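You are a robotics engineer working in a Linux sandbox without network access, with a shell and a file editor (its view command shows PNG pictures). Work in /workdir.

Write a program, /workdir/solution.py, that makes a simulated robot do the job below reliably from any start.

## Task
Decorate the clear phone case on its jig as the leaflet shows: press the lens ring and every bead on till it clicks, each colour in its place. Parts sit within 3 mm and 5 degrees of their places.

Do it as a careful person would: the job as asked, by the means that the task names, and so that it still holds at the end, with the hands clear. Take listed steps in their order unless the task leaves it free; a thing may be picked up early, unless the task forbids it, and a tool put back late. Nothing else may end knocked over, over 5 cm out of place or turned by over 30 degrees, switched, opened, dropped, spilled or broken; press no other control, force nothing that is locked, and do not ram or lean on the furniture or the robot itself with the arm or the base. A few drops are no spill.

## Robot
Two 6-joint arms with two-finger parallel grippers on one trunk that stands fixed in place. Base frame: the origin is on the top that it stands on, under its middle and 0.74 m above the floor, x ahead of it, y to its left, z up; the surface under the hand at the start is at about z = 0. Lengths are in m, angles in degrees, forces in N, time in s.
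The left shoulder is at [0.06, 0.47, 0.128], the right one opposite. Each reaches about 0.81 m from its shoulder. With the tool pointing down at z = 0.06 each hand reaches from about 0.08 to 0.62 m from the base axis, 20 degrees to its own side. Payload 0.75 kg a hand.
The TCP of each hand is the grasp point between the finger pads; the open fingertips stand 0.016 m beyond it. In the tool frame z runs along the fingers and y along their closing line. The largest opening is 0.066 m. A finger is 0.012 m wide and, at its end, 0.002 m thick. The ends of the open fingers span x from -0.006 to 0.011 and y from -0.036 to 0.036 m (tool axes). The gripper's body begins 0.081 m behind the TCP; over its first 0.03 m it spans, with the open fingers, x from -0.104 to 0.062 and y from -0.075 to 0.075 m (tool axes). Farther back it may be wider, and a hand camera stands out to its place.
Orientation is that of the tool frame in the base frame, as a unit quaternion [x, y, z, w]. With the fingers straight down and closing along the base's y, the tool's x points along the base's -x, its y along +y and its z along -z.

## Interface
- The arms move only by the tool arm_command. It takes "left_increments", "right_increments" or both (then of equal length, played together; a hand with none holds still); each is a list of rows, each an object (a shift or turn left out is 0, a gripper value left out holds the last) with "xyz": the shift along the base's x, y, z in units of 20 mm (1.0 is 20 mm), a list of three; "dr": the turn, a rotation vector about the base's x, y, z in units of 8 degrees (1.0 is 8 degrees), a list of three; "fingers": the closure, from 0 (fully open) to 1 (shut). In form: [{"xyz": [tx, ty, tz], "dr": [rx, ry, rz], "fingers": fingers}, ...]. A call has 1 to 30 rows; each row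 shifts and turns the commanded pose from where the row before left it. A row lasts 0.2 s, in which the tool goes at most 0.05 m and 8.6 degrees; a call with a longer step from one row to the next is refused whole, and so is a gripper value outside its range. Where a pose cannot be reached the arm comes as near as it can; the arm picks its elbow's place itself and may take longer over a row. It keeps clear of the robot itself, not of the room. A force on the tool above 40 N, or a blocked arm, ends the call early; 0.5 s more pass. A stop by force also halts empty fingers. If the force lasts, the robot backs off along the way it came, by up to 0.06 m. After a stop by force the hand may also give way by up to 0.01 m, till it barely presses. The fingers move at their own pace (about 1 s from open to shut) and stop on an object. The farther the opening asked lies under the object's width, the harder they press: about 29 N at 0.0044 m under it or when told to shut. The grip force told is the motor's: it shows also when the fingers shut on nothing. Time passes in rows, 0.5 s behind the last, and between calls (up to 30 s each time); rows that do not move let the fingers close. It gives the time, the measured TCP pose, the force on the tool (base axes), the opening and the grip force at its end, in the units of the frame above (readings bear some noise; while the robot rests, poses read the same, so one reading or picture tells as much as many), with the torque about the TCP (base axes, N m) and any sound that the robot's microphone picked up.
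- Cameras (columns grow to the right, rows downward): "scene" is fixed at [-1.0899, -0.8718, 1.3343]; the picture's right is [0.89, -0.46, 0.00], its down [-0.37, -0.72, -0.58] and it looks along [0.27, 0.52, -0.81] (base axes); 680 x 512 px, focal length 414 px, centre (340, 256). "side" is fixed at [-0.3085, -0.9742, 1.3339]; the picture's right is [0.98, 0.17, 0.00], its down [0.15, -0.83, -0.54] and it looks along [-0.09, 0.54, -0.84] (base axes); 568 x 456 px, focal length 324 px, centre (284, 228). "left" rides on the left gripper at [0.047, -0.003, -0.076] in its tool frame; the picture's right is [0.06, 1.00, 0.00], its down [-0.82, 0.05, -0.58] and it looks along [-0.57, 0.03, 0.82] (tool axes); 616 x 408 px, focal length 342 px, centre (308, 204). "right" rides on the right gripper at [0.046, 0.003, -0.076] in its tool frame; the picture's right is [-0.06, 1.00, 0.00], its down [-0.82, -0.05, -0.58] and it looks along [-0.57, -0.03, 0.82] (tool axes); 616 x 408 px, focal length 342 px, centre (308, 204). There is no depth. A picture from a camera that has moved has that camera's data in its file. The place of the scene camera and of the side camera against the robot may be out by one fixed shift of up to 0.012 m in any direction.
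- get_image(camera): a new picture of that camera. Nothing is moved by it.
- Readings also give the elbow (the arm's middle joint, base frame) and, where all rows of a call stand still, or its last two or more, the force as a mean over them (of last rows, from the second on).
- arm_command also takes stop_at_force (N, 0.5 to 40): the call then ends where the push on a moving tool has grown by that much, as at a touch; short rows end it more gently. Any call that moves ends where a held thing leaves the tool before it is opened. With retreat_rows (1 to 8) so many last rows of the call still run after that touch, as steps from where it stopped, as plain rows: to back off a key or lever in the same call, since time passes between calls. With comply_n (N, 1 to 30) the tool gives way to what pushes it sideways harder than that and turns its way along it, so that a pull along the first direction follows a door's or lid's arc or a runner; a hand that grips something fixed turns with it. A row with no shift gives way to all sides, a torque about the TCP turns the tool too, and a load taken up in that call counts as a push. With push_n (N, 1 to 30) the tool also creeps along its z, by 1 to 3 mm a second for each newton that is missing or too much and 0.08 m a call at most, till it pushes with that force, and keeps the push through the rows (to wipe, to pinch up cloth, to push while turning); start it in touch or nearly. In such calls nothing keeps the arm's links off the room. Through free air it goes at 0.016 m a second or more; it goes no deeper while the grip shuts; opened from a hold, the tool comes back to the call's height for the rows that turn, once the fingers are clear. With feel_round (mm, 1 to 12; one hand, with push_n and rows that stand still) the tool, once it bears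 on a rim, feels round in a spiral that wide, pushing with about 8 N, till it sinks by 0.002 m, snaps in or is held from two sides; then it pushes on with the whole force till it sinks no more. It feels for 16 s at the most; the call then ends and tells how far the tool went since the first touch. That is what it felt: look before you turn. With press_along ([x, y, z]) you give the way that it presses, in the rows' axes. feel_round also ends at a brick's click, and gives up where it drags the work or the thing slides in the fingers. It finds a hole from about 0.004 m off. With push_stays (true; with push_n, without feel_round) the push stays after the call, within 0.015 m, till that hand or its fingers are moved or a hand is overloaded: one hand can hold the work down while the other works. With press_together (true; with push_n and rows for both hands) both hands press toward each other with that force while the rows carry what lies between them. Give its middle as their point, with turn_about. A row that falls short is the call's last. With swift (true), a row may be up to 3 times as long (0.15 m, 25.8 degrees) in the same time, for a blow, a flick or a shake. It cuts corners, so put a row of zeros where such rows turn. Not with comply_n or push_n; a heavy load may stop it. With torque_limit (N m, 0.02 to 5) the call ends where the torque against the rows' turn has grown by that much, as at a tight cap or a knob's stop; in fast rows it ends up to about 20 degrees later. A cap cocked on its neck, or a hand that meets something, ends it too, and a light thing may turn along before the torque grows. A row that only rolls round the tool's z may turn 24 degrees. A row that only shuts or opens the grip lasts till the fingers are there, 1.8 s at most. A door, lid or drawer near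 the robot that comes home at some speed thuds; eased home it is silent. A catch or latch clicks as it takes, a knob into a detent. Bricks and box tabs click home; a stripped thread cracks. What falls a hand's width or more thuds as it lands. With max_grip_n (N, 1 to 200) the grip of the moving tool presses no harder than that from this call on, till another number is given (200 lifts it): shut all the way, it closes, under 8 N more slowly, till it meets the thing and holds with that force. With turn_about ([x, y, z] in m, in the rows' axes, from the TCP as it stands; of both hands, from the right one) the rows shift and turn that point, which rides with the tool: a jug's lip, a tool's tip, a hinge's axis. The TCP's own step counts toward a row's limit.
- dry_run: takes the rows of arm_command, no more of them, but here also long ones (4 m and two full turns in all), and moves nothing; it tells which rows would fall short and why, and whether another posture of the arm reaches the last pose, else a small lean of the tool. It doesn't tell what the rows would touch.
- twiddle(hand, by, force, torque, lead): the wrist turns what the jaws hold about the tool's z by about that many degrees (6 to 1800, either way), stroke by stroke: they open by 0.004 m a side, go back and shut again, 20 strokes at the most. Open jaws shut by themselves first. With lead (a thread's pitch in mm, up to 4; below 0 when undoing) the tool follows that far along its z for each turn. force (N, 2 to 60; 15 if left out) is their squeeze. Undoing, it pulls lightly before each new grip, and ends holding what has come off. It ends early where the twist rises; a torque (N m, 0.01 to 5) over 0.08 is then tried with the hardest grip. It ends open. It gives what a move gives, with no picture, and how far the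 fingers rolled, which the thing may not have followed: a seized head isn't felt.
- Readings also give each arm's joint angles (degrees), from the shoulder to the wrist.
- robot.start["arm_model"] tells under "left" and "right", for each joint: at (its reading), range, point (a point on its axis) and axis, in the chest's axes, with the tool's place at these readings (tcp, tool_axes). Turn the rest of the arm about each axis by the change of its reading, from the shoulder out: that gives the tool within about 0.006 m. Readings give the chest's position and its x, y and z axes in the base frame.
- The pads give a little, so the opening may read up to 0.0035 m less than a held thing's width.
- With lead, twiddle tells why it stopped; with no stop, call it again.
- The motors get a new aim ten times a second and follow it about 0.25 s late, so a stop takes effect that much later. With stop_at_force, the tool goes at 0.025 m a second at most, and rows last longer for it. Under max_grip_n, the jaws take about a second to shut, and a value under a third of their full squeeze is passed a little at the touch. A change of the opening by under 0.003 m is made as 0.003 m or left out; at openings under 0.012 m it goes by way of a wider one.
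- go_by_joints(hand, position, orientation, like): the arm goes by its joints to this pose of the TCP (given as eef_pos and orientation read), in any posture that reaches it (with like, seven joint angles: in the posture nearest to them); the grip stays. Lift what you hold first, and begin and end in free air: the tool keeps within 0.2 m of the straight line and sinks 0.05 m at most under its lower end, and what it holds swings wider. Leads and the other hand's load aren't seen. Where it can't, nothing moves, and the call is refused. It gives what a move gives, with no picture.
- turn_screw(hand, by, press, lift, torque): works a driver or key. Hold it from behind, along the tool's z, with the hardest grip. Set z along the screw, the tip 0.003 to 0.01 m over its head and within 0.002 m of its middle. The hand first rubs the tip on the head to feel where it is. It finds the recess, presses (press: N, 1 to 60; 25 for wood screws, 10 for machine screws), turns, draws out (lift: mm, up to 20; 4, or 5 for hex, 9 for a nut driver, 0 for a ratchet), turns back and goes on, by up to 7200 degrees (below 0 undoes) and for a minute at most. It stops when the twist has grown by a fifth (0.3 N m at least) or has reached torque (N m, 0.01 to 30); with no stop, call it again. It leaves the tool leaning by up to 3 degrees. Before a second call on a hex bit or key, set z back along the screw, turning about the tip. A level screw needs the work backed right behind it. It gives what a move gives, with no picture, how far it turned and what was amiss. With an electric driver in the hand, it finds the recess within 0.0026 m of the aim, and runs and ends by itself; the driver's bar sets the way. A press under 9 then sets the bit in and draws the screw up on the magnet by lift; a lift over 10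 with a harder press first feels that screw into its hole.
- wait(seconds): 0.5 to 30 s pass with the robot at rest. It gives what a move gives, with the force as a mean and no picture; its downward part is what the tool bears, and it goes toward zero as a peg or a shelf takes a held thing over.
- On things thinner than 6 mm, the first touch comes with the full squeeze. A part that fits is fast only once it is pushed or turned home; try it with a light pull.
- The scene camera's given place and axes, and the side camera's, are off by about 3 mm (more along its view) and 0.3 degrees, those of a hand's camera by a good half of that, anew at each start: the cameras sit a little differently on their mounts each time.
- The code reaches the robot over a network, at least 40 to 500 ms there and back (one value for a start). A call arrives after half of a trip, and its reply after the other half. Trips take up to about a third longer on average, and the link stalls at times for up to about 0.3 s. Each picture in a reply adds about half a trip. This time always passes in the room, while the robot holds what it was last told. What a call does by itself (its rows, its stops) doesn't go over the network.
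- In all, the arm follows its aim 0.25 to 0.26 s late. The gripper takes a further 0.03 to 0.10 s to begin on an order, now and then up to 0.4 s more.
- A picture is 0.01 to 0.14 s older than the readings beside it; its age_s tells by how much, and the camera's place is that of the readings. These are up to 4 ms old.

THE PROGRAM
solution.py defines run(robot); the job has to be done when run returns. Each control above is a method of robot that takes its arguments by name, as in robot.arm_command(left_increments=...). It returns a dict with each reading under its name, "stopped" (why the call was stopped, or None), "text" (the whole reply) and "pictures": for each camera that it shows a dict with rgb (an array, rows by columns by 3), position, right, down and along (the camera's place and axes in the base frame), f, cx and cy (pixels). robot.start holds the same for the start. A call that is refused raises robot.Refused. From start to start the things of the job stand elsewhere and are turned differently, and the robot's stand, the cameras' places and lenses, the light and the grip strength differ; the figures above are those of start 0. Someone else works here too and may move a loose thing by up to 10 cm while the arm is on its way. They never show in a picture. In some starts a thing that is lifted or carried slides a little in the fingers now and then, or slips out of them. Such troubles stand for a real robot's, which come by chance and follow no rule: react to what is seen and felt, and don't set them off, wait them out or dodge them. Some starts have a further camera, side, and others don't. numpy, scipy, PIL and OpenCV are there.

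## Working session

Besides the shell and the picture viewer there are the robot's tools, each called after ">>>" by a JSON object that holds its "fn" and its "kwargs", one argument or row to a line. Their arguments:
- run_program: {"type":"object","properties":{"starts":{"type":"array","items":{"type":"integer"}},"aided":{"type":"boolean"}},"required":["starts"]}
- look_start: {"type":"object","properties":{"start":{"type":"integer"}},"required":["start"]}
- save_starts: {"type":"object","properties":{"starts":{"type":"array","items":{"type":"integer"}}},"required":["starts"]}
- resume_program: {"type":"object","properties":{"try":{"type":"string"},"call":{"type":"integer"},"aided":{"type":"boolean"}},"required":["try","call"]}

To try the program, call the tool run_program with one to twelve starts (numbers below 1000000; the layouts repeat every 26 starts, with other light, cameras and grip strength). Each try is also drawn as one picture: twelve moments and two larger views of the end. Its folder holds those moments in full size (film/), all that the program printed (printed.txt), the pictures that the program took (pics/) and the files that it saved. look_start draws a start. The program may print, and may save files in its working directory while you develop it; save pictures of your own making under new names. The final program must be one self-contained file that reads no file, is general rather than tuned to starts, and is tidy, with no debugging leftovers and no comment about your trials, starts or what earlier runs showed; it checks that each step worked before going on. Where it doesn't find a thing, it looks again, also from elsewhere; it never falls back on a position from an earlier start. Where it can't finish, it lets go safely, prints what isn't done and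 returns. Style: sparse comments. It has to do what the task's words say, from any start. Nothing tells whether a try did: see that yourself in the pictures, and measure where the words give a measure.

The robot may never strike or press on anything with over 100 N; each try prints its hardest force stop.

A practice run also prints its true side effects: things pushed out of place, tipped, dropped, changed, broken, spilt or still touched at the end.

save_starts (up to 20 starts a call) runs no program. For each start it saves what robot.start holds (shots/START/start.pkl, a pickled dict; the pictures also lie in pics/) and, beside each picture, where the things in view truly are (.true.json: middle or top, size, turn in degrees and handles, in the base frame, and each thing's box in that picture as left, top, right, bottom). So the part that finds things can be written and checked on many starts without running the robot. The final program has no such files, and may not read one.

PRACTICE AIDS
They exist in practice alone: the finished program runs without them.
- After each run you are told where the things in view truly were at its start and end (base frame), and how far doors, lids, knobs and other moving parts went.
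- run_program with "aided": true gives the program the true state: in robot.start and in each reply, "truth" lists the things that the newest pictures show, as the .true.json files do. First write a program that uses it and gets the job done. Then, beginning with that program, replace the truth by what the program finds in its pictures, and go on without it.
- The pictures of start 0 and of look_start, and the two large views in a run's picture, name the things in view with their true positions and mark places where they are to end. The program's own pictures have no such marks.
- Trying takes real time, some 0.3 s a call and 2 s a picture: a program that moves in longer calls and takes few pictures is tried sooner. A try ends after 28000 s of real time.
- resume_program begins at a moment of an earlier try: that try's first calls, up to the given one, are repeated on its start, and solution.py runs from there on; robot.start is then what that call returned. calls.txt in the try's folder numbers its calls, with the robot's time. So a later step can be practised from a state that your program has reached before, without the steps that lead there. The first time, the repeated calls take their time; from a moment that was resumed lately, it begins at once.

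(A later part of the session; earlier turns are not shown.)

```bash
cd /workdir && cat src/plan.py src/bench.py
```

```text
# Angles between the fingers and a part's axis that a grip may have.
PITCHES = (-50, -45, -40, -24, -12, 0, 12, 24, 36, 48, 54, 60, 66)


class Part:
    """A bead or the ring; `blur` is how far off its place may be, `axis` points from underside to top."""

    def __init__(self, kind, centre, blur=0.0, axis=UP):
        self.kind, self.centre, self.blur, self.axis, self.misses = kind, centre, blur, axis, 0
        self.radius, self.height = (RING[1], RING_HEIGHT) if kind == "ring" else (RADIUS, HEIGHT)

    @property
    def base(self):
        return self.centre - self.axis * self.height / 2

    def put(self, base, axis):
        self.centre, self.axis = base + axis * self.height / 2, axis
        return self

    def moved(self, p, R):
        return Part(self.kind, p + R @ self.centre, axis=R @ self.axis)

    def seen_from(self, p, R):
        return self.moved(-R.T @ p, R.T)

    def solid(self):
        profile = [(0, self.radius), (self.height, self.radius)] if self.kind == "ring" else sum(PROFILES, [])
        return lathe(profile, self.base, self.axis)

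    def draw(self, heights, margin):
        cell, reach = cells(self.centre), 25
        window = heights[max(cell[1] - reach, 0):cell[1] + reach, max(cell[0] - reach, 0):cell[0] + reach]
        y, x = np.indices(window.shape) - np.minimum(cell[::-1], reach)[:, None, None]
        r = np.maximum(np.hypot(x, y) * CELL - margin, 0) / self.radius
        top = self.solid()[:, 2].max() if self.kind == "ring" else self.centre[2] + RADIUS * np.sqrt(np.abs(1 - r ** 2))
        np.maximum(window, np.where(r <= 1, top, 0), out=window, casting="unsafe")


class Seat:
    def __init__(self, kind, base, name):
        self.home, self.name, self.presses = Part(kind, base).put(base, UP), name, 0
        self.filled = self.clicked = self.tried = False


def reach_cost(arm, relief, p, R, openings):
    """How awkward it is to come straight down into this pose; infinite if it cannot be done."""
    q = arm.joints(p, R)
    room = 0 if q is None or arm.joints(p + 0.06 * UP, R) is None else relief.room(p, R, openings)
    if not room:
        return np.inf
    limits = np.minimum(q - LOWER, HIGHER - q) / (np.array([10, 10, 20, 30, 15, 10]) * DEG)
    failures = sum(np.linalg.norm(p - p0) < 0.012 and np.linalg.norm(R - R0) < 0.5 for p0, R0 in arm.failed)
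    return 0.003 / room + np.sum(np.maximum(1 - limits, 0) ** 2) + 0.15 * abs(q[3]) + 4 * failures


def cheapest(options):
    best = min(options, key=lambda option: option[0], default=None)
    return best if best and np.isfinite(best[0]) else None


def seating(arm, relief, held, seat):
    """The best (cost, position, axes) of the tool for setting what it holds upright into the seat."""
    options, width = [], 2 * held.radius
    for heading in np.arange(0, 360, 15) * DEG:
        R = rz(heading) @ frame(held.axis).T
        p = seat.home.base - R @ held.base
        options.append((reach_cost(arm, relief, p + 0.001 * UP, R, (width, width + 0.002)), p, R))
    return cheapest(options)


def grasps(part):
    """Side grips that leave the underside free, as (cost, position, axes, kind of grip)."""
    for spin in np.arange(0, 360, 15) * DEG:
        axes = frame(part.axis) @ rz(spin)
        if abs(axes[2, 1]) > 0.2:
            continue
        for pitch, rise in itertools.product(PITCHES, (0.0015, 0.003, 0.0045)[:2 + (part.kind == "ring")]):
            R, sine = axes @ attitude(0, pitch * DEG), np.sin(pitch * DEG)
            if R[2, 2] < -0.58:
                beyond = np.clip(0.006 * sine, -0.0022, 0.0022)
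                tip = part.base + axes @ (beyond, 0, rise + 0.0045 * abs(sine))
                cost = abs(sine) + 0.5 * (pitch < 0) + 600 * rise + 4 * abs(axes[2, 1]) + R[2, 2]
                yield cost, tip - R @ TIP, R, (pitch, rise)


def plan_transfer(arms, relief, part, seat):
    """The best (cost, arm, position, axes, opening) for a grip in which the part can go straight to its seat."""
    options, width = [], 2 * part.radius
    for rank, arm in enumerate(arms):
        seatings = {}
        for cost, p, R, grip in grasps(part):
            for gap in (0.011, 0.006):
                picking = reach_cost(arm, relief, p, R, (width, width + gap)) + 0.012 / gap
                if np.isfinite(picking) and grip not in seatings:
                    seatings[grip] = seating(arm, relief, part.seen_from(p, R), seat)
                if seatings.get(grip):
                    options.append((cost + picking + seatings[grip][0] + 0.5 * rank, arm, p, R, width + gap))
    return cheapest(options)


def plan_pinch(arms, relief, part):
    """Like plan_transfer, but any grip will do that lifts the part out of where it lies."""
    options, solid = [], part.solid()
    for heading, tilt in itertools.product(range(0, 360, 10), (0, 15, -15, 30, -30)):
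        R = attitude(heading * DEG, tilt * DEG)
        local = solid @ R
        a, b = (local[np.abs(local[:, 1] - y) < 0.0003].mean(axis=0) for y in (local[:, 1].min(), local[:, 1].max()))
        width, skew = b[1] - a[1], np.linalg.norm((b - a)[::2])
        for (rank, arm), depth, gap in itertools.product(enumerate(arms), (0.004, 0.002), (0.01, 0.005)):
            p = R @ (np.r_[(a + b)[:2] / 2, max(a[2], b[2]) + depth] - TIP)
            cost = 300 * skew + 200 * width + abs(tilt) / 30 + 0.006 / depth + 0.012 / gap + 0.5 * rank
            options.append((cost + reach_cost(arm, relief, p, R, (width, width + gap)), arm, p, R, width + gap))
    return cheapest(options)


def plan_rest(arm, relief, held, R, seat):
    """A pose that lays the held part on a bare spot, if possible turned so that it can go on to its seat."""
    room = cv2.distanceTransform((relief.heights == 0).astype(np.uint8), cv2.DIST_L2, 3) * CELL
    spots = np.array([(x, y * arm.side, 0) for x in np.arange(0.14, 0.42, 0.02) for y in np.arange(0, 0.46, 0.02)])
    spots = spots[level(room, spots) > held.radius + 0.015]
    costs = np.abs(np.linalg.norm(spots - arm.shoulder, axis=1) - 0.36) - 3 * np.minimum(level(room, spots), 0.06)
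    lying, width, fallback = held.moved(0, R), 2 * held.radius, None
    for spot in spots[np.argsort(costs)[:12]]:
        options = []
        for turn in map(rz, np.arange(0, 360, 30) * DEG):
            p = spot - turn @ np.r_[lying.centre[:2], lying.solid()[:, 2].min() - 0.0005]
            cost = reach_cost(arm, relief, p + 0.004 * UP, turn @ R, (width + 0.015,))
            if np.isfinite(cost):
                fallback = fallback or (p, turn @ R)
                onward = plan_transfer([arm], relief, held.moved(p, turn @ R), seat)
                options += [(0.3 * cost + onward[0], p, turn @ R)] if onward else []
        if options:
            return cheapest(options)[1:]
    return fallback


def plan_press(arms, relief, seat):
    """How to bear on a seated part with the fingertips: (cost, arm, point of the tool, its goal, axes, opening)."""
    options, home = [], seat.home
    for (rank, arm), heading, tilt in itertools.product(enumerate(arms), range(0, 360, 15), (0, 8, 16, 24)):
        R = attitude(heading * DEG, tilt * DEG)
        if home.kind == "ring":
            point, goal, opening = TIP + (0.005 * (tilt > 0), 0, 0), home.base + home.height * UP, sum(RING) - 0.0015
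        else:
            point, goal, opening = TIP, home.centre - RADIUS * R[:, 2], 0.0
        cost = reach_cost(arm, relief, goal - R @ point, R, (opening,)) + tilt / 12 + 0.7 * rank
        options.append((cost, arm, point, goal, R, opening))
    return cheapest(options)


CELL, CORNER, CELLS = 0.001, np.array([-0.1, -0.8]), (900, 1600)
# A finger in sections along the tool's z: z, least x, greatest x, inner y, outer y.
FINGER = np.array([(-60, -30, 30, 8, 30), (-40, -24, 21, 5.5, 26), (-20, -16, 15, 3.5, 17),
                   (0, -8, 11, 1.5, 7.5), (16, -1.5, 8.5, 0, 1.5)]) / 1000


def box(*spans):
    return np.stack(np.meshgrid(*(np.linspace(a, b, 2 + (b - a) // 16) for a, b in spans)), -1).reshape(-1, 3) / 1000


BODY = np.concatenate([box((-38, 28), (-78, 78), (-103, -73)), box((28, 62), (-15, 15), (-95, -68)),
                       box((-106, -38), (-25, 25), (-140, -94)), box((-40, 40), (-40, 40), (-240, -110))])
FINGER_SKIN = np.array([(x, y, z) for z in np.r_[-60:-10:5, -10:17:2] / 1000
                        for x0, x1, y0, y1 in [[np.interp(z, FINGER[:, 0], column) for column in FINGER.T[1:]]]
                        for x in np.linspace(x0, x1, 6) for y in np.linspace(y0, y1, 3)])


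def fingers(opening):
    return [(FINGER_SKIN + (0, opening / 2, 0)) * (1, side, 1) for side in (1, -1)]


def cells(points):
    return np.clip(np.round((np.asarray(points)[..., :2] - CORNER) / CELL), 0, np.subtract(CELLS, 1)).astype(np.int32)


def level(heights, points):
    index = cells(points)
    return heights[index[..., 1], index[..., 0]]


def disc(size):
    return cv2.getStructuringElement(cv2.MORPH_ELLIPSE, (size, size))


class Relief:
    """Heights of all that stands on the bench, for telling whether the gripper fits somewhere."""

    def __init__(self, heights):
        self.heights, self.wide = heights, cv2.dilate(heights, np.ones((19, 19)))
        self.grown = {gap * CELL: cv2.dilate(heights, disc(2 * gap + 1)) for gap in (5, 3, 2, 1)}

    def clear(self, p, R, opening, margin):
        points = p + np.concatenate([BODY, *fingers(opening), [TIP + 0.008 * UP]]) @ R.T
        return np.min(points[:, 2] - level(self.wide, points)) > margin

    def room(self, p, R, openings):
        """How far the fingers stay from things beside them; 0 if the gripper does not fit."""
        body = p + BODY @ R.T
        if np.min(body[:, 2] - level(self.wide, body)) < 0.004:
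            return 0
        points = p + np.concatenate([finger for opening in openings for finger in fingers(opening)]) @ R.T
        return next((gap for gap, grown in self.grown.items() if np.min(points[:, 2] - level(grown, points)) > 0), 0)

    def hides(self, point, way):
        line = point + np.arange(0.012, 0.08, 0.003)[:, None] * way
        return np.min(line[:, 2] - level(self.heights, line)) < 0.007


def white_balance(views):
    pixels = np.concatenate([view.rgb[::4, ::4].reshape(-1, 3) for view in views])
    top, low = pixels.max(axis=1), pixels.min(axis=1)
    pale = pixels[(top > 150) & (top < 245) & (low > 0.76 * top) & (pixels[:, 1] < 1.1 * pixels[:, 0])]
    return np.median(pale[:, 1:2] / pale, axis=0) if len(pale) > 200 else np.ones(3)


def unhidden(view):
    """The pixels that the fingers leave free."""
    mask, (p, R) = np.ones(view.rgb.shape[:2], np.uint8), view.tool
    for finger in fingers(view.width):
        pixels = np.clip(view.project(p + finger @ R.T), -3000, 3000).astype(np.int32)
        cv2.fillConvexPoly(mask, cv2.convexHull(pixels), 0)
    return mask


def blur(view, point):
    """How far off a place may be that was reckoned from this view alone."""
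    way = view.eye - point
    return 0.007 * np.linalg.norm(way) + 0.005 * np.hypot(way[0], way[1]) / way[2]


def overhead(view, image, z):
    """The image laid out on the bench's grid, as if all of it were at this height."""
    lens = np.array([[view.f, 0, view.centre[0]], [0, view.f, view.centre[1]], [0, 0, 1]])
    plane = np.c_[(CELL, 0, 0), (0, CELL, 0), np.r_[CORNER, z] - view.eye]
    return cv2.warpPerspective(image, lens @ view.axes.T @ plane, CELLS, flags=cv2.WARP_INVERSE_MAP | cv2.INTER_LINEAR)


def tidy(mask, gap, least):
    mask = cv2.morphologyEx(mask.astype(np.uint8), cv2.MORPH_OPEN, disc(5))
    return cv2.morphologyEx(cv2.morphologyEx(mask, cv2.MORPH_CLOSE, disc(gap)), cv2.MORPH_OPEN, disc(least))


def draw_slabs(heights, mask, z):
    """Draw the mask's patches at this height, the board-sized ones as the rectangles that fit them."""
    count, labels, stats, _ = cv2.connectedComponentsWithStats(mask)
    for i in range(1, count):
        if not 10000 < stats[i, cv2.CC_STAT_AREA] < 36000:
            heights[labels == i] = z
            continue
        points = np.argwhere(labels == i)[:, ::-1] + np.random.default_rng(0).uniform(-0.5, 0.5, (stats[i, 4], 2))
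        options = []
        for yaw in np.arange(0, 90, 0.5) * DEG:
            turned = np.round(points @ rz(yaw)[:2, :2]).astype(int) + 2000
            counts = [np.bincount(column) for column in turned.T]
            options.append((sum(np.sum(np.diff(c, append=0) ** 2) for c in counts), yaw, counts))
        _, yaw, counts = max(options, key=lambda option: option[0])
        (x0, x1), (y0, y1) = (np.flatnonzero(c > 0.45 * c.max())[[0, -1]] - 2000 for c in counts)
        corners = np.array([(x0, y0), (x1, y0), (x1, y1), (x0, y1)]) @ rz(yaw)[:2, :2].T
        cv2.fillConvexPoly(heights, np.round(corners).astype(np.int32), z)


class Bench:
    """A height map carved from pictures: where the green top or bare wood is seen, the space above it is free."""

    def __init__(self, shoulders):
        self.shoulders = shoulders
        self.votes = {z: np.zeros(CELLS[::-1], np.float32) for z in (WOOD, SHEET)}
        # Until the bench has been seen, keep well above it and away from its back.
        x = CORNER[0] + CELL * np.arange(CELLS[0], dtype=np.float32)
        self.heights = np.tile(np.clip((x - 0.45) * 1.7, 0.04, 0.28).astype(np.float32), (CELLS[1], 1))
        self.draw_robot()

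    def draw_robot(self):
        cv2.circle(self.heights, cells((0, 0)).tolist(), 70, 1.0, -1)
        for shoulder in self.shoulders:
            cv2.circle(self.heights, cells(shoulder).tolist(), 125, 0.14, -1)

    def note(self, views):
        fresh = dict.fromkeys(self.votes, 0)
        for view in views:
            r, g, b = cv2.split(cv2.GaussianBlur(view.rgb, (0, 0), 0.8) + 5)
            rows, columns = np.indices(r.shape)
            steep = view.rays(np.stack([columns, rows], -1))[:, 2].reshape(r.shape) < -0.42
            gaudy = cv2.dilate(sum(colour_masks(view).values()), disc(7))
            valid = steep & (unhidden(view) > 0) & (g > 40) & (gaudy == 0)
            top = valid & (g > 1.16 * r) & (g > 0.97 * b)
            wood = valid & ~top & (r > 1.16 * b) & (r > 1.03 * g)
            white = valid & ~top & ~wood & (g > 85) & (b < 1.25 * r) & (r < 1.3 * b)
            for z, solid, free in ((WOOD, wood | white, top), (SHEET, white, top | wood)):
                fresh[z] = fresh[z] + overhead(view, solid - np.float32(2.5) * free, z)
        for z, votes in self.votes.items():
            self.votes[z] = np.clip(votes, -0.9, 0.9) + fresh[z]

    def rebuild(self, case):
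        heights, off_jig = np.zeros(CELLS[::-1], np.float32), np.ones(CELLS[::-1], np.uint8)
        case.draw(off_jig, (0, 0), (0.1, 0.065), 0)
        white = self.votes[SHEET] > 0
        upper = tidy(off_jig & white, 21, 25) | tidy(off_jig & (self.votes[SHEET] >= 0), 3, 41)
        count, labels, stats, _ = cv2.connectedComponentsWithStats(upper)
        area = stats[:, cv2.CC_STAT_AREA]
        sheet = (area < 26000) & (np.bincount(labels[white], minlength=count) > 0.7 * area)
        tall, behind = upper & (~sheet & (area > 2500))[labels], np.zeros_like(upper)
        case.draw(behind, (0.32, 0), (0.2, 0.5), 1)
        tall |= tidy(behind & (self.votes[WOOD] > 0), 9, 25)
        self.tall = cv2.morphologyEx(tall, cv2.MORPH_CLOSE, np.ones((61, 61)))
        draw_slabs(heights, tidy(off_jig & (self.votes[WOOD] > 0) & (self.tall == 0), 9, 25), WOOD)
        draw_slabs(heights, upper & sheet[labels] & (self.tall == 0), SHEET)
        slope = SHEET + 1.8 * CELL * cv2.distanceTransform(self.tall, cv2.DIST_L2, 3)
        heights = np.where(self.tall, np.minimum(slope, 0.12), heights)
        # The leaflet leans back from its foot, and its sides are sheer.
        far = cells(case.world((0.1, 0), 0))[0]
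        depth = np.cumsum(np.maximum.accumulate(self.tall[:, far:], axis=1), axis=1)
        heights[:, far:] = np.where(depth, np.minimum(SHEET + 1.6 * CELL * depth, 0.28), heights[:, far:])
        for centre, half, z in JIG_PARTS:
            case.draw(heights, centre, half, z)
        self.heights = heights
        self.draw_robot()

    def hit(self, view, pixel, above):
        """Where a thing seen at this pixel lies if it is so far above what bears it; None on leaflet or cloth."""
        for z in (PLATE, JIG, SHEET, WOOD, 0):
            point = view.ground(pixel, z + above)[0]
            if level(self.heights, point) > z - 0.001:
                return None if level(self.tall, point) else point
```

```bash
cd /workdir && cat src/case.py src/bead.py
```

```text
WOOD, SHEET, JIG, PLATE = 0.008, 0.014, 0.02, 0.036
CASE_HALF = (0.078, 0.0395)
ROW, COLUMN = 0.0235, 0.025
# The holes in the case's own frame, from the lens end on.
HOLES = np.array([(0.03 + 1.1 * ROW, -COLUMN)] + [
    (0.03 - ROW * k / 2, y) for k in range(9) for y in ((0,) if k % 2 else (COLUMN, -COLUMN))])
LENS, LENS_FLOOR = (0.0575, 0.0195), 0.031
# The jig, its clamps and the case as boxes: middle, half size, top.
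JIG_PARTS = [((0, 0), (0.095, 0.06), JIG), ((0, 0), (0.088, 0.012), 0.03), ((0, 0), (0.012, 0.049), 0.03),
             ((0, 0), CASE_HALF, LENS_FLOOR), ((-0.0172, 0), (0.0567, 0.0355), PLATE),
             ((0, -0.0207), (0.07, 0.0147), PLATE)]


def dark_spots(rgb):
    grey = cv2.GaussianBlur(rgb[..., 1].astype(np.float32), (0, 0), 0.6)
    paper = cv2.morphologyEx(grey, cv2.MORPH_CLOSE, np.ones((33, 33), np.uint8))
    _, labels, stats, _ = cv2.connectedComponentsWithStats(((grey < 0.75 * paper) & (paper > 70)).astype(np.uint8))
    spots = []
    for i, (x, y, w, h, area) in enumerate(stats):
        if not (10 < area < 700 and area > 0.58 * w * h and min(x, y) > 3
                and x + w < rgb.shape[1] - 3 and y + h < rgb.shape[0] - 3):
            continue
        window = np.s_[y - 3:y + h + 3, x - 3:x + w + 3]
        patch, near = grey[window], cv2.dilate((labels[window] == i).astype(np.uint8), np.ones((5, 5))) > 0
        rim, core = np.median(patch[~near]), np.percentile(patch[labels[window] == i], 60)
        if patch[~near].min() < 0.78 * rim or core > 0.8 * rim:
            continue
        m = cv2.moments(np.clip((rim - patch) / (rim - core) * 2 - 0.4, 0, 1) * near)
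        spots.append((x - 3 + m["m10"] / m["m00"], y - 3 + m["m01"] / m["m00"]))
    return np.reshape(spots, (-1, 2))


def match_lattice(points, tolerance=0.006):
    """Placings of the hole pattern on these level points as (count, centre, yaw, pairs), the best first."""
    z, model = points[:, 0] + 1j * points[:, 1], HOLES[:, 0] + 1j * HOLES[:, 1]
    found = {}
    for i, j in np.argwhere(np.abs(np.abs(z[:, None] - z) / (2 * ROW) - 1) < 0.15):
        turn = (z[j] - z[i]) / (2 * ROW)
        for origin in z[i] - turn * model:
            gaps = np.abs(z[:, None] - origin - turn * model)
            pairs = tuple((k, gaps[:, k].argmin()) for k in np.flatnonzero(gaps.min(axis=0) < tolerance))
            found[pairs] = (len(pairs), np.array([origin.real, origin.imag]), np.angle(turn), np.array(pairs))
    return sorted(found.values(), key=lambda m: -m[0])


def sole_match(matches, least):
    """The best placing, if it has so many holes and no other placing is as good."""
    if matches and matches[0][0] >= least:
        count, centre, yaw, _ = matches[0]
        if not any(m[0] == count and np.linalg.norm(m[1] - centre) + abs(wrap(m[2] - yaw)) / 30 > 0.012 for m in matches):
            return matches[0]
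    return None


class Case:
    def __init__(self, centre, yaw):
        self.place = np.r_[centre, yaw]

    def world(self, flat, z, place=None):
        x, y, yaw = self.place if place is None else place
        return np.asarray(flat) @ rz(yaw).T[:2] + (x, y, z)

    def outside(self, point):
        """How far the point lies beyond the case's outline."""
        return np.max(np.abs((point - self.world((0, 0), 0)) @ rz(self.place[2]))[:2] - CASE_HALF)

    def draw(self, grid, centre, half, value):
        corners = self.world(np.add(centre, np.multiply(half, [(1, 1), (1, -1), (-1, -1), (-1, 1)])), 0)
        cv2.fillConvexPoly(grid, cells(corners), value)

    def sight(self, view):
        """The holes in a view whose place may be off by more than a row, as (view, holes, pixels)."""
        spots = dark_spots(view.rgb)
        matches = [m for m in match_lattice(view.ground(spots, PLATE))
                   if np.linalg.norm(m[1] - self.place[:2]) < 0.09 and abs(wrap(m[2] - self.place[2])) < 0.35]
        if not sole_match(matches, 8):
            return None
        pairs = matches[0][3]
        _, good = cv2.findHomography(HOLES[pairs[:, 0]] * 1000, spots[pairs[:, 1]], cv2.RANSAC, 1.0)
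        if good is None or good.sum() < 8:
            return None
        pairs = pairs[good.ravel() > 0]
        return view, HOLES[pairs[:, 0]], spots[pairs[:, 1]]

    def calibrate(self, arm, sightings, loose):
        """Fit the arm's true kinematics, and the case's place if that is still loose, to the holes seen."""
        spread = np.r_[SPREAD, np.array([0.1, 0.1, 0.5]) * loose]

        def misses(x):
            for view, holes, pixels in sightings:
                eye, axes = arm.camera(view.q, x * spread)
                local = (self.world(holes, PLATE, self.place + (x * spread)[-3:]) - eye) @ axes
                yield (view.f * local[:, :2] / local[:, 2:] + view.centre - pixels).ravel()

        x = least_squares(lambda x: np.concatenate([0.6 * x, *misses(x)]), np.r_[arm.cal / SPREAD, 0, 0, 0],
                          loss="soft_l1", f_scale=1.2, max_nfev=30).x
        errors = [np.sqrt(np.mean(miss ** 2)) for miss in misses(x)]
        arm.cal, self.place = (x * spread)[:-3], self.place + (x * spread)[-3:]
        return errors


# Per colour: hue and its leeway in degrees, least saturation, and a mix of channels that sets it off from the bench.
COLOURS = {"red": (1, 14, 0.55, (1, -1.5, 0)), "yellow": (51, 10, 0.52, (0.3, 0.7, -1.4)),
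           "green": (156, 18, 0.66, (-1.5, 1, 0)), "blue": (214, 18, 0.62, (-1.5, 0, 1)),
           "purple": (275, 22, 0.38, (0, -1.3, 1))}
RADIUS, HEIGHT, PEG = 0.0067, 0.0135, 0.0045
RING, RING_HEIGHT = (0.0123, 0.01715), 0.009
# Outlines of a bead's head and peg as (height over the head's underside, radius).
PROFILES = [[(0, 0.0063), (0.001, RADIUS)] + [(0.0075 + 0.006 * np.sin(t), RADIUS * np.cos(t))
                                              for t in np.linspace(0, 1.5, 7)],
            [(0.002, 0.00275), (-0.0035, 0.00275), (-PEG, 0.002)]]


def frame(axis):
    """Right-handed axes whose z is this axis."""
    x = unit(np.cross(axis, UP if abs(axis[2]) < 0.9 else (0, 1, 0)))
    return np.c_[x, np.cross(axis, x), axis]


def lathe(profile, base, axis, n=24):
    t = np.arange(n) * 2 * np.pi / n
    spokes = np.c_[np.cos(t), np.sin(t)] @ frame(axis)[:, :2].T
    return np.concatenate([base + h * axis + r * spokes for h, r in profile])


def sample(image, pixels):
    pixels = np.asarray(pixels, np.float32)
    values = cv2.remap(image, pixels.reshape(1, -1, 2), None, cv2.INTER_LINEAR, borderMode=cv2.BORDER_REPLICATE)
    return values.reshape(pixels.shape[:-1] + image.shape[2:]).astype(float)


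def colour_masks(view):
    h, s, v = cv2.split(cv2.cvtColor(cv2.GaussianBlur(view.rgb, (0, 0), 0.7), cv2.COLOR_RGB2HSV))
    return {colour: ((np.abs((h - hue + 180) % 360 - 180) < width) & (s > least) & (s * v > 55)).astype(np.uint8)
            for colour, (hue, width, least, _) in COLOURS.items()}


def colour_blobs(view):
    """Round patches of the beads' colours as (colour, pixel, radius, area of the whole patch)."""
    blobs = []
    for colour, mask in colour_masks(view).items():
        mask = cv2.morphologyEx(mask, cv2.MORPH_CLOSE, disc(3))
        for contour in cv2.findContours(mask, cv2.RETR_EXTERNAL, cv2.CHAIN_APPROX_SIMPLE)[0]:
            x, y, w, h = cv2.boundingRect(contour)
            if min(w, h) < 5:
                continue
            patch = cv2.drawContours(np.zeros((h + 2, w + 2), np.uint8), [contour], 0, 1, -1, offset=(1 - x, 1 - y))
            depth = cv2.distanceTransform(patch, cv2.DIST_L2, cv2.DIST_MASK_PRECISE)
            first = depth.max()
            area = cv2.morphologyEx(patch, cv2.MORPH_OPEN, disc(min(int(first), 20) | 1)).sum()
            for _ in range(3):
                _, radius, _, peak = cv2.minMaxLoc(depth)
                if radius < max(2.2, 0.7 * first):
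                    break
                around = cv2.circle(np.zeros_like(patch), peak, int(1.6 * radius), 1, -1)
                m = cv2.moments(np.maximum(depth - 0.6 * radius, 0) * around)
                blobs.append((colour, np.array([x - 1 + m["m10"] / m["m00"], y - 1 + m["m01"] / m["m00"]]), radius, area))
                depth[around > 0] = 0
    return blobs


def read_pattern(view):
    """The colour for each hole, if the view shows the leaflet's picture of the finished case."""
    blobs = [b for b in colour_blobs(view) if b[3] < 9 * b[2] ** 2]
    if len(blobs) < len(HOLES):
        return None
    pixels, model = np.array([b[1] for b in blobs]), np.c_[HOLES * 1000, np.ones(len(HOLES))]
    for i, pixel in enumerate(pixels):
        around = np.argsort(np.linalg.norm(pixels - pixel, axis=1))[1:7]
        for j, k in itertools.permutations(around, 2):
            affine = np.linalg.solve(model[[6, 3, 4]], pixels[[i, j, k]])
            pitch = np.sqrt(max(-np.linalg.det(affine[:2]), 0)) * ROW * 1000
            guess = model @ affine
            for least in (7, 11, len(HOLES)):
                gaps = np.linalg.norm(guess[:, None] - pixels, axis=2)
                found, nearest = gaps.min(axis=1) < 0.3 * pitch, gaps.argmin(axis=1)
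                H = cv2.findHomography(model[found, :2], pixels[nearest[found]])[0] if found.sum() >= least else None
                if H is None:
                    break
                guess = cv2.perspectiveTransform(model[None, :, :2], H)[0]
            else:
                if np.linalg.norm(guess - pixels[nearest], axis=1).max() < 0.12 * pitch:
                    return [blobs[n][0] for n in nearest]
    return None


def bead_outline(view, base, axis, sunk=False):
    """Points of the bead that lie on its outline in this view, and the outward normals in the picture."""
    hulls, points, normals = [], [], []
    for profile in PROFILES:
        solid = lathe(profile, base, axis)
        flat = view.project(solid).astype(np.float32)
        order = cv2.convexHull(flat, returnPoints=False)[:, 0]
        order = np.r_[order, order[0]]
        hulls.append((solid[order], flat[order]))
    for (solid, flat), (_, other), n in zip(hulls, hulls[::-1], (48, 36)):
        steps = np.diff(flat, axis=0)
        run = np.r_[0, np.cumsum(np.linalg.norm(steps, axis=1))]
        place = np.interp((np.arange(n) + 0.5) * run[-1] / n, run, np.arange(len(run)))
        i = place.astype(int)
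        rim = solid[i] + (solid[i + 1] - solid[i]) * (place - i)[:, None]
        free = [cv2.pointPolygonTest(other, tuple(p), True) < -1 for p in view.project(rim).tolist()]
        points.append(rim[free])
        normals.append((steps[i, ::-1] * (1, -1) / np.diff(run)[i, None])[free])
    return np.concatenate(points[:2 - sunk]), np.concatenate(normals[:2 - sunk])


def strongest_edge(strength, offsets):
    """Per row of edge strengths: the offset of the peak and its height."""
    k = np.argmax((strength * (1 - 0.4 * (offsets / offsets[-1]) ** 2))[:, 1:-1], axis=1) + 1
    a, b, c = (strength[np.arange(len(k)), k + j] for j in (-1, 0, 1))
    return offsets[k] + np.clip(0.5 * (c - a) / np.maximum(2 * b - a - c, 1e-6), -1, 1) * (offsets[1] - offsets[0]), b


def bead_edges(view, base, axis, reach, colour, sunk):
    points, normals = bead_outline(view, base, axis, sunk)
    pixel = (base - view.eye) @ view.axes[:, 2] / view.f
    offsets = np.linspace(-1, 1, 25) * (reach / pixel + 1.5)
    line = view.project(points)[:, None] + normals[:, None] * offsets[:, None]
    inner, outer = (sample(view.rgb, line + d * normals[:, None]) @ COLOURS[colour][3] for d in (-0.8, 0.8))
    shift, strength = strongest_edge((inner - outer) * np.clip(inner / 20 + 1, 0, 1), offsets)
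    return points, normals, shift, np.clip(strength / 15 - 1, 0, 1) * (inner.max(axis=1) > 25)


def track(views, edges, base, axis, reaches, spread=(0.01, 1.0)):
    """Move a round part until its edges lie on those in the views; `spread` is the trust in the first guess."""
    base0, axis0 = base, axis
    hold = np.linalg.inv(spread[0] * np.eye(3) if np.ndim(spread[0]) < 2 else spread[0])
    for reach in reaches:
        rows = [np.c_[hold, np.zeros((3, 3))], np.c_[np.zeros((3, 3)), np.eye(3) / spread[1]]]
        wants, weights = [hold @ (base0 - base), np.cross(axis, axis0) / spread[1]], [np.ones(6)]
        for view in views:
            points, normals, shift, weight = edges(view, base, axis, reach)
            local = (points - view.eye) @ view.axes
            way = np.c_[normals, -np.sum(normals * local[:, :2], axis=1) / local[:, 2]] @ view.axes.T
            rows.append(np.c_[way, np.cross(points - base, way)] * view.f / local[:, 2:] / 1.5)
            wants.append(shift / 1.5)
            weights.append(weight)
        A, b, weight = np.concatenate(rows), np.concatenate(wants), np.concatenate(weights)
        step = np.zeros(6)
        for scale in (reach / 0.001, reach / 0.002, 0.4):
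            w = weight / (1 + ((b - A @ step) / max(scale, 0.4)) ** 2)
            w[:6] = 1
            step = np.linalg.solve(A.T @ (A * w[:, None]), A.T @ (b * w))
        base, axis = base + step[:3], rotmat(step[3:]) @ axis
    return base, axis, float(np.mean(w[6:]))


def track_part(views, kind, base, axis, reach=0.003, spread=(0.005, 0.4), sunk=False):
    edges = ring_edges if kind == "ring" else lambda *guess: bead_edges(*guess, kind, sunk)
    return track(views, edges, base, axis, np.repeat(np.linspace(reach, 0.001, 3), 2), spread)


def fit_bead(colour, views, centre):
    """The best pose of a bead near this place, lying in any way or standing in a hole."""
    axes = [rz(yaw * DEG) @ ry(tilt * DEG) @ UP for tilt, n in ((90, 12), (55, 4), (135, 6))
            for yaw in range(0, 360, 360 // n)]
    fits = [track_part(views, colour, centre - 0.006 * a, a) for a in axes]
    fits = [track_part(views, colour, base, axis, 0.0015) for base, axis, _ in
            sorted((fit for fit in fits if abs(fit[1][2]) < 0.93), key=lambda fit: -fit[2])[:3]]
    fits += [track_part(views, colour, centre - dz * UP, UP, 0.003, (0.005, 0.01), True) for dz in (0.004, 0.009)]
    return max(fits, key=lambda fit: fit[2])


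def ring_edges(view, base, axis, reach):
    """Where the grey band of the ring's top face runs."""
    inner, points, outer = np.split(lathe([(RING_HEIGHT, r) for r in np.linspace(*RING, 3)], base, axis, 48), 3)
    middle = view.project(points)
    normals = (np.roll(middle, -1, axis=0) - np.roll(middle, 1, axis=0))[:, ::-1] * (1, -1)
    normals /= np.linalg.norm(normals, axis=1, keepdims=True)
    half = np.abs(np.sum((view.project(outer) - view.project(inner)) * normals, axis=1))[:, None] / 2
    offsets = np.linspace(-1, 1, 31) * (reach * view.f / np.linalg.norm(base - view.eye) + 1.5)
    a, b, c, d = (np.log(sample(view.rgb, middle[:, None] + normals[:, None] * (offsets + step)[..., None]) + 20)
                  for step in (-half - 1, 1 - half, half - 1, half + 1))
    ab, bc, cd = (np.linalg.norm(u - v + 1.5 * (u - v - np.mean(u - v, axis=2, keepdims=True)), axis=2)
                  for u, v in ((a, b), (b, c), (c, d)))
    grey = np.clip(1.5 - 4 * np.ptp(b + c, axis=2) / 2, 0.1, 1)
    shift, strength = strongest_edge((np.sqrt(ab * cd) - 0.5 * bc) * grey, offsets)
    return points, normals, shift, np.clip(strength / 0.06 - 0.7, 0, 1)


def ring_spots(view):
    """Places with ring-sized edges all round them, as (strength, point)."""
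    low = np.maximum(cells(view.eye) - 190, 0)
    window = np.s_[low[1]:low[1] + 380, low[0]:low[0] + 380]
    flat = np.log(cv2.GaussianBlur(overhead(view, view.rgb, 0.016)[window], (0, 0), 0.6) + 20)
    seen = cv2.erode(overhead(view, unhidden(view), 0.016)[window], disc(7))
    gx, gy = cv2.Sobel(flat, -1, 1, 0), cv2.Sobel(flat, -1, 0, 1)
    grain = np.sum((gx + 1j * gy) ** 2, axis=2) / (np.sum(gx ** 2 + gy ** 2, axis=2) + 0.3) * seen
    z = np.arange(-19, 20) + 1j * np.arange(-19, 20)[:, None]
    band, sectors = (np.abs(z) > 10.5) & (np.abs(z) < 19), []
    for turn in np.exp(1j * np.arange(6) * np.pi / 3):
        part = band & (np.abs(np.angle(z / turn)) < np.pi / 6)
        kernel = part * np.exp(2j * np.angle(z)) / part.sum()
        sectors.append(cv2.filter2D(grain.real.copy(), -1, kernel.real) + cv2.filter2D(grain.imag.copy(), -1, kernel.imag))
    score, spots = np.sort(sectors, axis=0)[:3].mean(axis=0), []
    for _ in range(3):
        _, strength, _, peak = cv2.minMaxLoc(score)
        spots.append((strength, np.r_[CORNER + CELL * (low + peak), 0.016]))
        cv2.circle(score, peak, 20, 0, -1)
    return spots


def fit_ring(views, centre):
    axes = [UP] + [rz(yaw * DEG) @ ry(24 * DEG) @ UP for yaw in range(0, 360, 45)]
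    fits = [track_part(views, "ring", centre - dz * UP, axis, 0.004) for axis in axes for dz in (0.001, 0.008)]
    return track_part(views, "ring", *max(fits, key=lambda fit: fit[2])[:2], 0.0015)
```

```bash
cd /workdir && cat src/debug.py dev.py summ.py; ls runs | tail -12; nproc; free -g | head -2; df -h /workdir | tail -1
```

```text
import pickle,time,traceback,os
np.set_printoptions(suppress=True,linewidth=200,precision=1)
D=dict(t0=time.time(),clock=0,calls=0,truth=[],n=0,job=None,case=None)
def log(*a): print('%4d %4.0f %4.0f'%(D['calls'],D['clock'],time.time()-D['t0']),*a,file=D['log'],flush=True)
def ang(a): return np.array([np.arccos(np.clip(a[2],-1,1)),np.arctan2(a[1],a[0])])/DEG
def true_of(part):
    J=D['job']; best=None
    for t in D['truth']:
        if (t['name']=='lens ring' if part.kind=='ring' else t['name']==part.kind+' bead') and D['case']:
            c=J.case.world(np.array(t['centre'][:2])-D['case'][:2],t['centre'][2]); e=(part.base+.0045*part.axis-c)*1000
            if best is None or np.linalg.norm(e)<np.linalg.norm(best[0]): best=(e,t['tilt'])
    return '' if best is None else 'err %s tilt %s'%best
class Spy:
    def __init__(s,r): s.r=r; s.start=r.start; s.Refused=r.Refused
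    def note(s,r):
        D['calls']+=1; D['clock']=r.get('clock',D['clock'])
        for t in r.get('truth') or []:
            if t['name']=='bead phone case': D['case']=t['centre']
        odd=[l for l in r.get('text','').split('\n') if 'heard' in l or 'reach' in l]
        if r.get('stopped') or odd: log('   !',r.get('stopped'),odd)
        return r
    def arm_command(s,**k): r=s.note(s.r.arm_command(**k)); D['last']=r; return r
    def get_image(s,**k): r=s.note(s.r.get_image(**k)); D['truth']=r.get('truth') or []; return r
def hook(owner,name,after=None,before=None):
    f=getattr(owner,name) if owner else globals()[name]
    def g(*a,**k):
        if before: before(*a,**k)
        try: r=f(*a,**k)
        except Trouble as e:
            if not hasattr(e,'seen'): e.seen=1; log('   TROUBLE',name,e,D.get('fit'),'v%d'%D['n'],D.get('tr') and '%.2f %s'%D['tr'][-1][:2])
            raise
        if after: after(r,*a,**k)
        return r
    if owner: setattr(owner,name,g)
    else: globals()[name]=g
def saveview(v,arm):
    D['n']+=1; v.n=D['n']
    pickle.dump(dict(raw=cv2.imencode('.png',v.raw)[1],balance=arm.balance,eye=v.eye,axes=v.axes,f=v.f,centre=v.centre,tool=v.tool,width=v.width,name=arm.name,truth=D['truth'],q=v.q),open('views/%d.pkl'%v.n,'wb'))
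def rel(p): J=D['job']; return (p-J.case.world((0,0),0))@rz(J.case.place[2])*1000
def att(R): return 'att %s'%np.array([np.arctan2(-R[0,1],R[1,1])/DEG,np.arcsin(-R[2,0])/DEG])
def state(J,tag):
    pickle.dump(dict(case=J.case.place,true=D['case'],cals={a.name:a.cal for a in J.arms},sh={a.name:(a.shoulder,a.mount,a.mount_axes) for a in J.arms},heights=cv2.imencode('.png',np.round(J.bench.heights*10000).astype(np.uint16))[1],tall=cv2.imencode('.png',J.bench.tall)[1],loose=[p.__dict__ for p in J.loose],seats=[(s.home.__dict__,s.filled,s.clicked) for s in J.seats]),open('views/state_%s.pkl'%tag,'wb'))
hook(Arm,'look',saveview)
hook(Case,'calibrate',lambda r,c,arm,s,l:D.update(err=r))
hook(Job,'calibrate',lambda r,J,l:log('cal',J.arm.name,np.array(D['err']),J.arm.cal[:6]/DEG,J.arm.cal[6:9]*1000))
hook(Job,'prepare',lambda r,J:(log('prepared',''.join(s.home.kind[0] for s in J.seats),' '.join(p.kind[:2]+str(rel(p.centre).astype(int)) for p in J.loose)),state(J,'0')))
hook(Job,'fill',before=lambda J,s,*a:log('==',s.name))
hook(None,'fit_bead',lambda r,c,v,p:D.update(fit=D.get('fit','')+' v%d:%.2f/%.0f'%(v[-1].n,r[2],ang(r[1])[0])))
hook(None,'fit_ring',lambda r,v,p:D.update(fit=D.get('fit','')+' v%d:%.2f/%.0f'%(v[-1].n,r[2],ang(r[1])[0])))
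hook(None,'track_part',lambda r,v,k,b,*a:D.setdefault('tr',[]).append((r[2],(r[0]-b)*1000,ang(r[1])[0])))
hook(Job,'inspect',lambda r,J,p:(log(' inspect',J.arm.name,rel(p.centre),ang(p.axis),D['fit'],true_of(p)),state(J,D['n'])),lambda J,p:D.update(fit=''))
hook(Job,'search',lambda r,J,k:D['n']>D['n0'] and log(' search v%d-%d'%(D['n0']+1,D['n']),[rel(p.centre).astype(int).tolist() for p in J.loose if p.kind==k]),lambda J,k:D.update(n0=D['n']))
hook(None,'plan_pinch',lambda r,*a:log(' PINCH',r and round(r[0],1)))
hook(None,'plan_transfer',lambda r,*a:D.update(cost=r and round(r[0],1)))
hook(Job,'pick',lambda r,J,*a:log('  held',J.held.base*1000,ang(-J.held.axis),'w',J.arm.width,'v%d %.2f %s'%(D['n'],*D['tr'][-1][:2])),lambda J,part,arm,p,R,o:log(' pick',arm.name,att(R),round(o*1000),'cost',D.get('cost'),np.round(arm.joints(p,R)/DEG)))
hook(Job,'check_grip',lambda r,J:log('  grip v%d'%D['n'],J.held.base*1000,ang(-J.held.axis),[round(t[0],2) for t in D['tr']],att(J.arm.pose()[1]),true_of(J.held.moved(*J.arm.pose()))),lambda J:D.update(tr=[]))
hook(Arm,'settle',lambda r,a,g,R,pt,*x:log('   settle',D['calls']-D['c0'],a.error(g,R,pt)[:3]*-1000,'%.1f'%(np.linalg.norm(a.error(g,R,pt)[3:])/DEG)),lambda *a:D.update(c0=D['calls']))
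hook(Arm,'wiggle',lambda r,a,g,pt,rad:log('   wiggle',rad,(a.at(pt)-g)*1000-[0,0,1.5],a.width))
hook(Arm,'press',lambda r,a,pt,f:log('   press',f[D['calls']-D['c0']-2],rel(a.at(pt))),lambda *a:D.update(c0=D['calls']))
hook(Job,'sits',lambda r,J,s,v:(len(v)>1 or r) and log('  sits',s.name,r,'v%d %.2f %s %.0f'%(D['n'],*D['tr'][-1])))
hook(Job,'lay_down',lambda r,J,s:log(' laid',rel(J.loose[-1].centre),ang(J.loose[-1].axis)))
for n in ('insert','fetch','press_home','recover','check','travel'): hook(Job,n)
_run=run
def run(robot):
    os.makedirs('views',exist_ok=True); D['log']=open('log.txt','w'); spy=Spy(robot); spy.note(robot.start); D['calls']=0
    hook(Job,'__init__',lambda r,J,*a:D.update(job=J))
    if LIMIT: hook(Job,'prepare',lambda r,J:J.seats.__delitem__(slice(LIMIT,None)))
    try: _run(spy)
    except Exception: log(traceback.format_exc())
    pickle.dump(D['truth'],open('views/truth_end.pkl','wb'))
    log('END',''.join('+' if s.clicked else '-' for s in D['job'].seats))
for f in ('kin','arm','case','bead','bench','plan','job'): exec(open(f'/workdir/src/{f}.py').read())
import pickle,time
from PIL import Image
np.set_printoptions(suppress=True,linewidth=200,precision=2)
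def mk(d):
    v=View.__new__(View); v.__dict__.update(d); return v
def crop(v,c,pts=None,r=30,size=300,more=None):
    u=np.round(v.project(np.array(c))).astype(int); k=size/(2*r)
    big=cv2.copyMakeBorder(v.rgb,400,400,400,400,cv2.BORDER_CONSTANT); u=np.clip(u,-200,[800,600])
    im=cv2.resize(big[400+u[1]-r:400+u[1]+r,400+u[0]-r:400+u[0]+r],(size,size),interpolation=cv2.INTER_CUBIC)
    for P,col in ((pts,(255,0,255)),(more,(255,255,255))):
        if P is not None:
            for p in ((v.project(P)-u+r+.5)*k-.5): cv2.circle(im,(int(round(p[0])),int(round(p[1]))),1,col,-1)
    return im[::-1,::-1]
def sheet(ims,n=5,out='my/a.png'):
    ims=list(ims)
    while len(ims)%n: ims.append(ims[0]*0)
    Image.fromarray(np.clip(np.vstack([np.hstack(ims[i:i+n]) for i in range(0,len(ims),n)]),0,255).astype(np.uint8)).save(out)
def ang(a): return np.array([np.arccos(np.clip(a[2],-1,1)),np.arctan2(a[1],a[0])])/DEG
import glob
def load(n,pre='01[34]'):
    S=pickle.load(open(glob.glob(f'/workdir/runs/{pre}_start{n}/log.pkl')[-1],'rb'))
    case=Case(S['case'][:2],S['case'][2]); c=[t for t in S['truth'].values() if t['name']=='bead phone case'][0]['centre']
    S['to']=lambda p: case.world(np.array(p[:2])-c[:2],p[2]); S['C']=case
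    for k in ('cal','survey','find'): S[k]=[mk(d) for d in S[k]]
    for nm in ('left','right'):
        vs=[v for k in ('cal','survey','find') for v in S[k] if v.name==nm]
        for v in vs: v.rgb=v.rgb.astype(np.float32)
        g=white_balance([v for v in S['cal'] if v.name==nm]).astype(np.float32); S['gain'+nm]=g
        for v in vs: v.rgb=np.minimum(v.rgb*g,255*g.min())
    S['part']=[(t,[mk(d) for d in ds]) for t,ds in S['part']]
    for t,vs in S['part']:
        for v in vs: g=S['gain'+v.name]; v.rgb=np.minimum(v.rgb*g,255*g.min())
    return S
SETS=(12,14,15,18,23,17,20,7)

def show_map(h):
    im=cv2.applyColorMap(np.interp(h,[0,.008,.014,.036,.06,.3],[0,60,100,170,210,255]).astype(np.uint8),cv2.COLORMAP_TURBO)[...,::-1]
    return np.ascontiguousarray(im)
def upright(im,k=.5): return cv2.resize(np.ascontiguousarray(im.transpose(1,0,2)[::-1,::-1]),None,fx=k,fy=k,interpolation=cv2.INTER_AREA)
class FakeRobot:
    def __init__(s,n): s.start=pickle.load(open(f'/workdir/shots/{n}/start.pkl','rb'))
PATTERN=[dict(p='purple',y='yellow',g='green',r='red',b='blue')[c] for c in 'pygrgybygrgyyrg']
def att(R): return np.array([np.arctan2(-R[0,1],R[1,1])/DEG,np.arcsin(-R[2,0])/DEG]).round()
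def view(run,n):
    d=pickle.load(open(f'/workdir/runs/{run}/views/{n}.pkl','rb')); v=mk(d); v.raw=cv2.imdecode(v.raw,1); v.rgb=np.minimum(v.raw*v.balance,255*v.balance.min()).astype(np.float32); return v
def state(run,tag):
    d=pickle.load(open(f'/workdir/runs/{run}/views/state_{tag}.pkl','rb')); J=Job(FakeRobot(0)); J.case=Case(d['case'][:2],d['case'][2])
    for a in J.arms: a.cal=d['cals'][a.name]; a.shoulder,a.mount,a.mount_axes=d['sh'][a.name]
    J.bench.heights=(cv2.imdecode(d['heights'],-1)/10000).astype(np.float32); J.bench.tall=cv2.imdecode(d['tall'],-1)
    def P(x): p=Part.__new__(Part); p.__dict__.update(x); return p
    J.loose=[P(x) for x in d['loose']]
    for x,f,c in d['seats']: s=Seat(x['kind'],P(x).base,''); s.filled,s.clicked=f,c; J.seats.append(s)
    J.true=d['true']; J.update_relief(); return J
def views(run,ns,cols=3,k=.7): sheet([cv2.putText(cv2.resize(view(run,n).raw[::-1,::-1].copy(),None,fx=k,fy=k,interpolation=cv2.INTER_AREA),str(n),(5,20),0,.7,(255,0,255),2) for n in ns],cols)
import sys,glob,re
for d in sorted(glob.glob(f'/workdir/runs/{sys.argv[1]}*')):
    L=open(d+'/log.txt').read().split('\n'); c=lambda k:sum(k in l for l in L)
    print('#',d.split('/')[-1],L[-2][:70],'| pinch',c('PINCH'),'picks',c(' pick '),'wiggles',c('wiggle'),'presses',c('   press'))
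    seen={}
    for l in L:
        if 'TROUBLE' in l or 'Error' in l or ('!' in l and "None ['heard: snap']" not in l) or 'False' in l or ' search' in l:
            k=re.sub(r'[\d.\- ]+','',l[15:])[:40]; seen[k]=seen.get(k,0)+1
            if seen[k]<=2: print(re.sub(' +',' ',l)[:int(sys.argv[2]) if len(sys.argv)>2 else 150])
    more={k:n for k,n in seen.items() if n>2}
    if more: print('   ',more)
015_start12
015_start17
015_start18
015_start7
016_start0
016_start1
016_start12
016_start2
016_start3
016_start4
016_start5
016_start7
2
               total        used        free      shared  buff/cache   available
Mem:               3           0           3           0           0           3
/dev/vda        252G  4.5G   77G   6% /
```

```bash
cd /workdir && grep -c "no free way" runs/016_start*/log.txt; grep -n -B6 -m3 "no free way" runs/016_start3/log.txt | cut -c1-190 | head -40; sed -n 1,6p runs/016_start3/calls.txt | cut -c1-300
```

```text
runs/016_start0/log.txt:1
runs/016_start1/log.txt:8
runs/016_start12/log.txt:0
runs/016_start2/log.txt:21
runs/016_start3/log.txt:46
runs/016_start4/log.txt:11
runs/016_start5/log.txt:0
runs/016_start7/log.txt:1
169- 559  971 1015  laid [ 30.5 334.7   7.4] [ 90.4 -82.9]
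170- 564  978 1020  inspect left [ 30.6 334.4   6.6] [ 90.  -84.9]  v99:0.93/88 v100:0.77/88 err [-0.6 -0.4 -0.4] tilt 90
171- 564  978 1020  pick left att [-84.9 -36. ] 24 cost 3.4 [-43.  26. 104.  23.  77.  27.]
172- 570  986 1027    settle 2 [0.4 0.4 2. ] 0.9
173- 575  990 1030    settle 5 [-0.6  0.6 -0.6] 0.5
174- 577  994 1033   held [ 9.4 -0.  16.8] [53.8 -0. ] w 0.0126 v101 0.86 [-0.3  0.1  0.1]
175: 577  994 1033    TROUBLE travel there is no free way for the arm  v99:0.93/88 v100:0.77/88 v101 0.86 [-0.3  0.1  0.1]
--
178- 590 1014 1051   sits red bead 10 from the lens end False v103 0.00 [0. 0. 0.] 0
179- 594 1021 1057  inspect left [ 30.6 334.9   6.6] [ 90.  -84.4]  v104:0.95/87 v105:0.79/89 err [-0.6  0.1 -0.4] tilt 90
180- 594 1021 1057  pick left att [-84.4 -36. ] 24 cost 3.4 [-43.  26. 104.  23.  77.  27.]
181- 598 1029 1063    settle 0 [-1.1  0.5  3.2] 0.4
182- 601 1031 1065    settle 3 [ 0.4 -0.6 -0.1] 0.1
183- 603 1035 1068   held [ 9.2  0.  17.1] [54.1  0. ] w 0.0126 v106 0.84 [-0.  -0.1  0.1]
184: 603 1035 1068    TROUBLE travel there is no free way for the arm  v104:0.95/87 v105:0.79/89 v106 0.84 [-0.  -0.1  0.1]
--
187- 613 1052 1083   sits red bead 10 from the lens end False v108 0.00 [0. 0. 0.] 0
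188- 617 1059 1089  inspect left [ 30.  336.    6.7] [ 90.  -84.4]  v109:0.94/98 v110:0.84/89 err [-0.2  0.2 -0.3] tilt 90
189- 617 1059 1089  pick left att [-84.4 -36. ] 24 cost 3.4 [-43.  26. 104.  23.  77.  27.]
190- 621 1066 1095    settle 0 [0.3 0.2 1.6] 0.5
191- 622 1067 1095    settle 1 [ 0.2  0.6 -0.4] 0.7
192- 624 1071 1099   held [ 9.1 -0.  16.3] [53.9 -0. ] w 0.0126 v111 0.80 [-0.  -0.4  0.1]
193: 624 1071 1099    TROUBLE travel there is no free way for the arm  v109:0.94/98 v110:0.84/89 v111 0.80 [-0.  -0.4  0.1]
1 4.7 s arm_command
2 8.4 s arm_command
3 8.5 s get_image
4 13.7 s arm_command
5 13.8 s get_image
6 16.5 s arm_command
```

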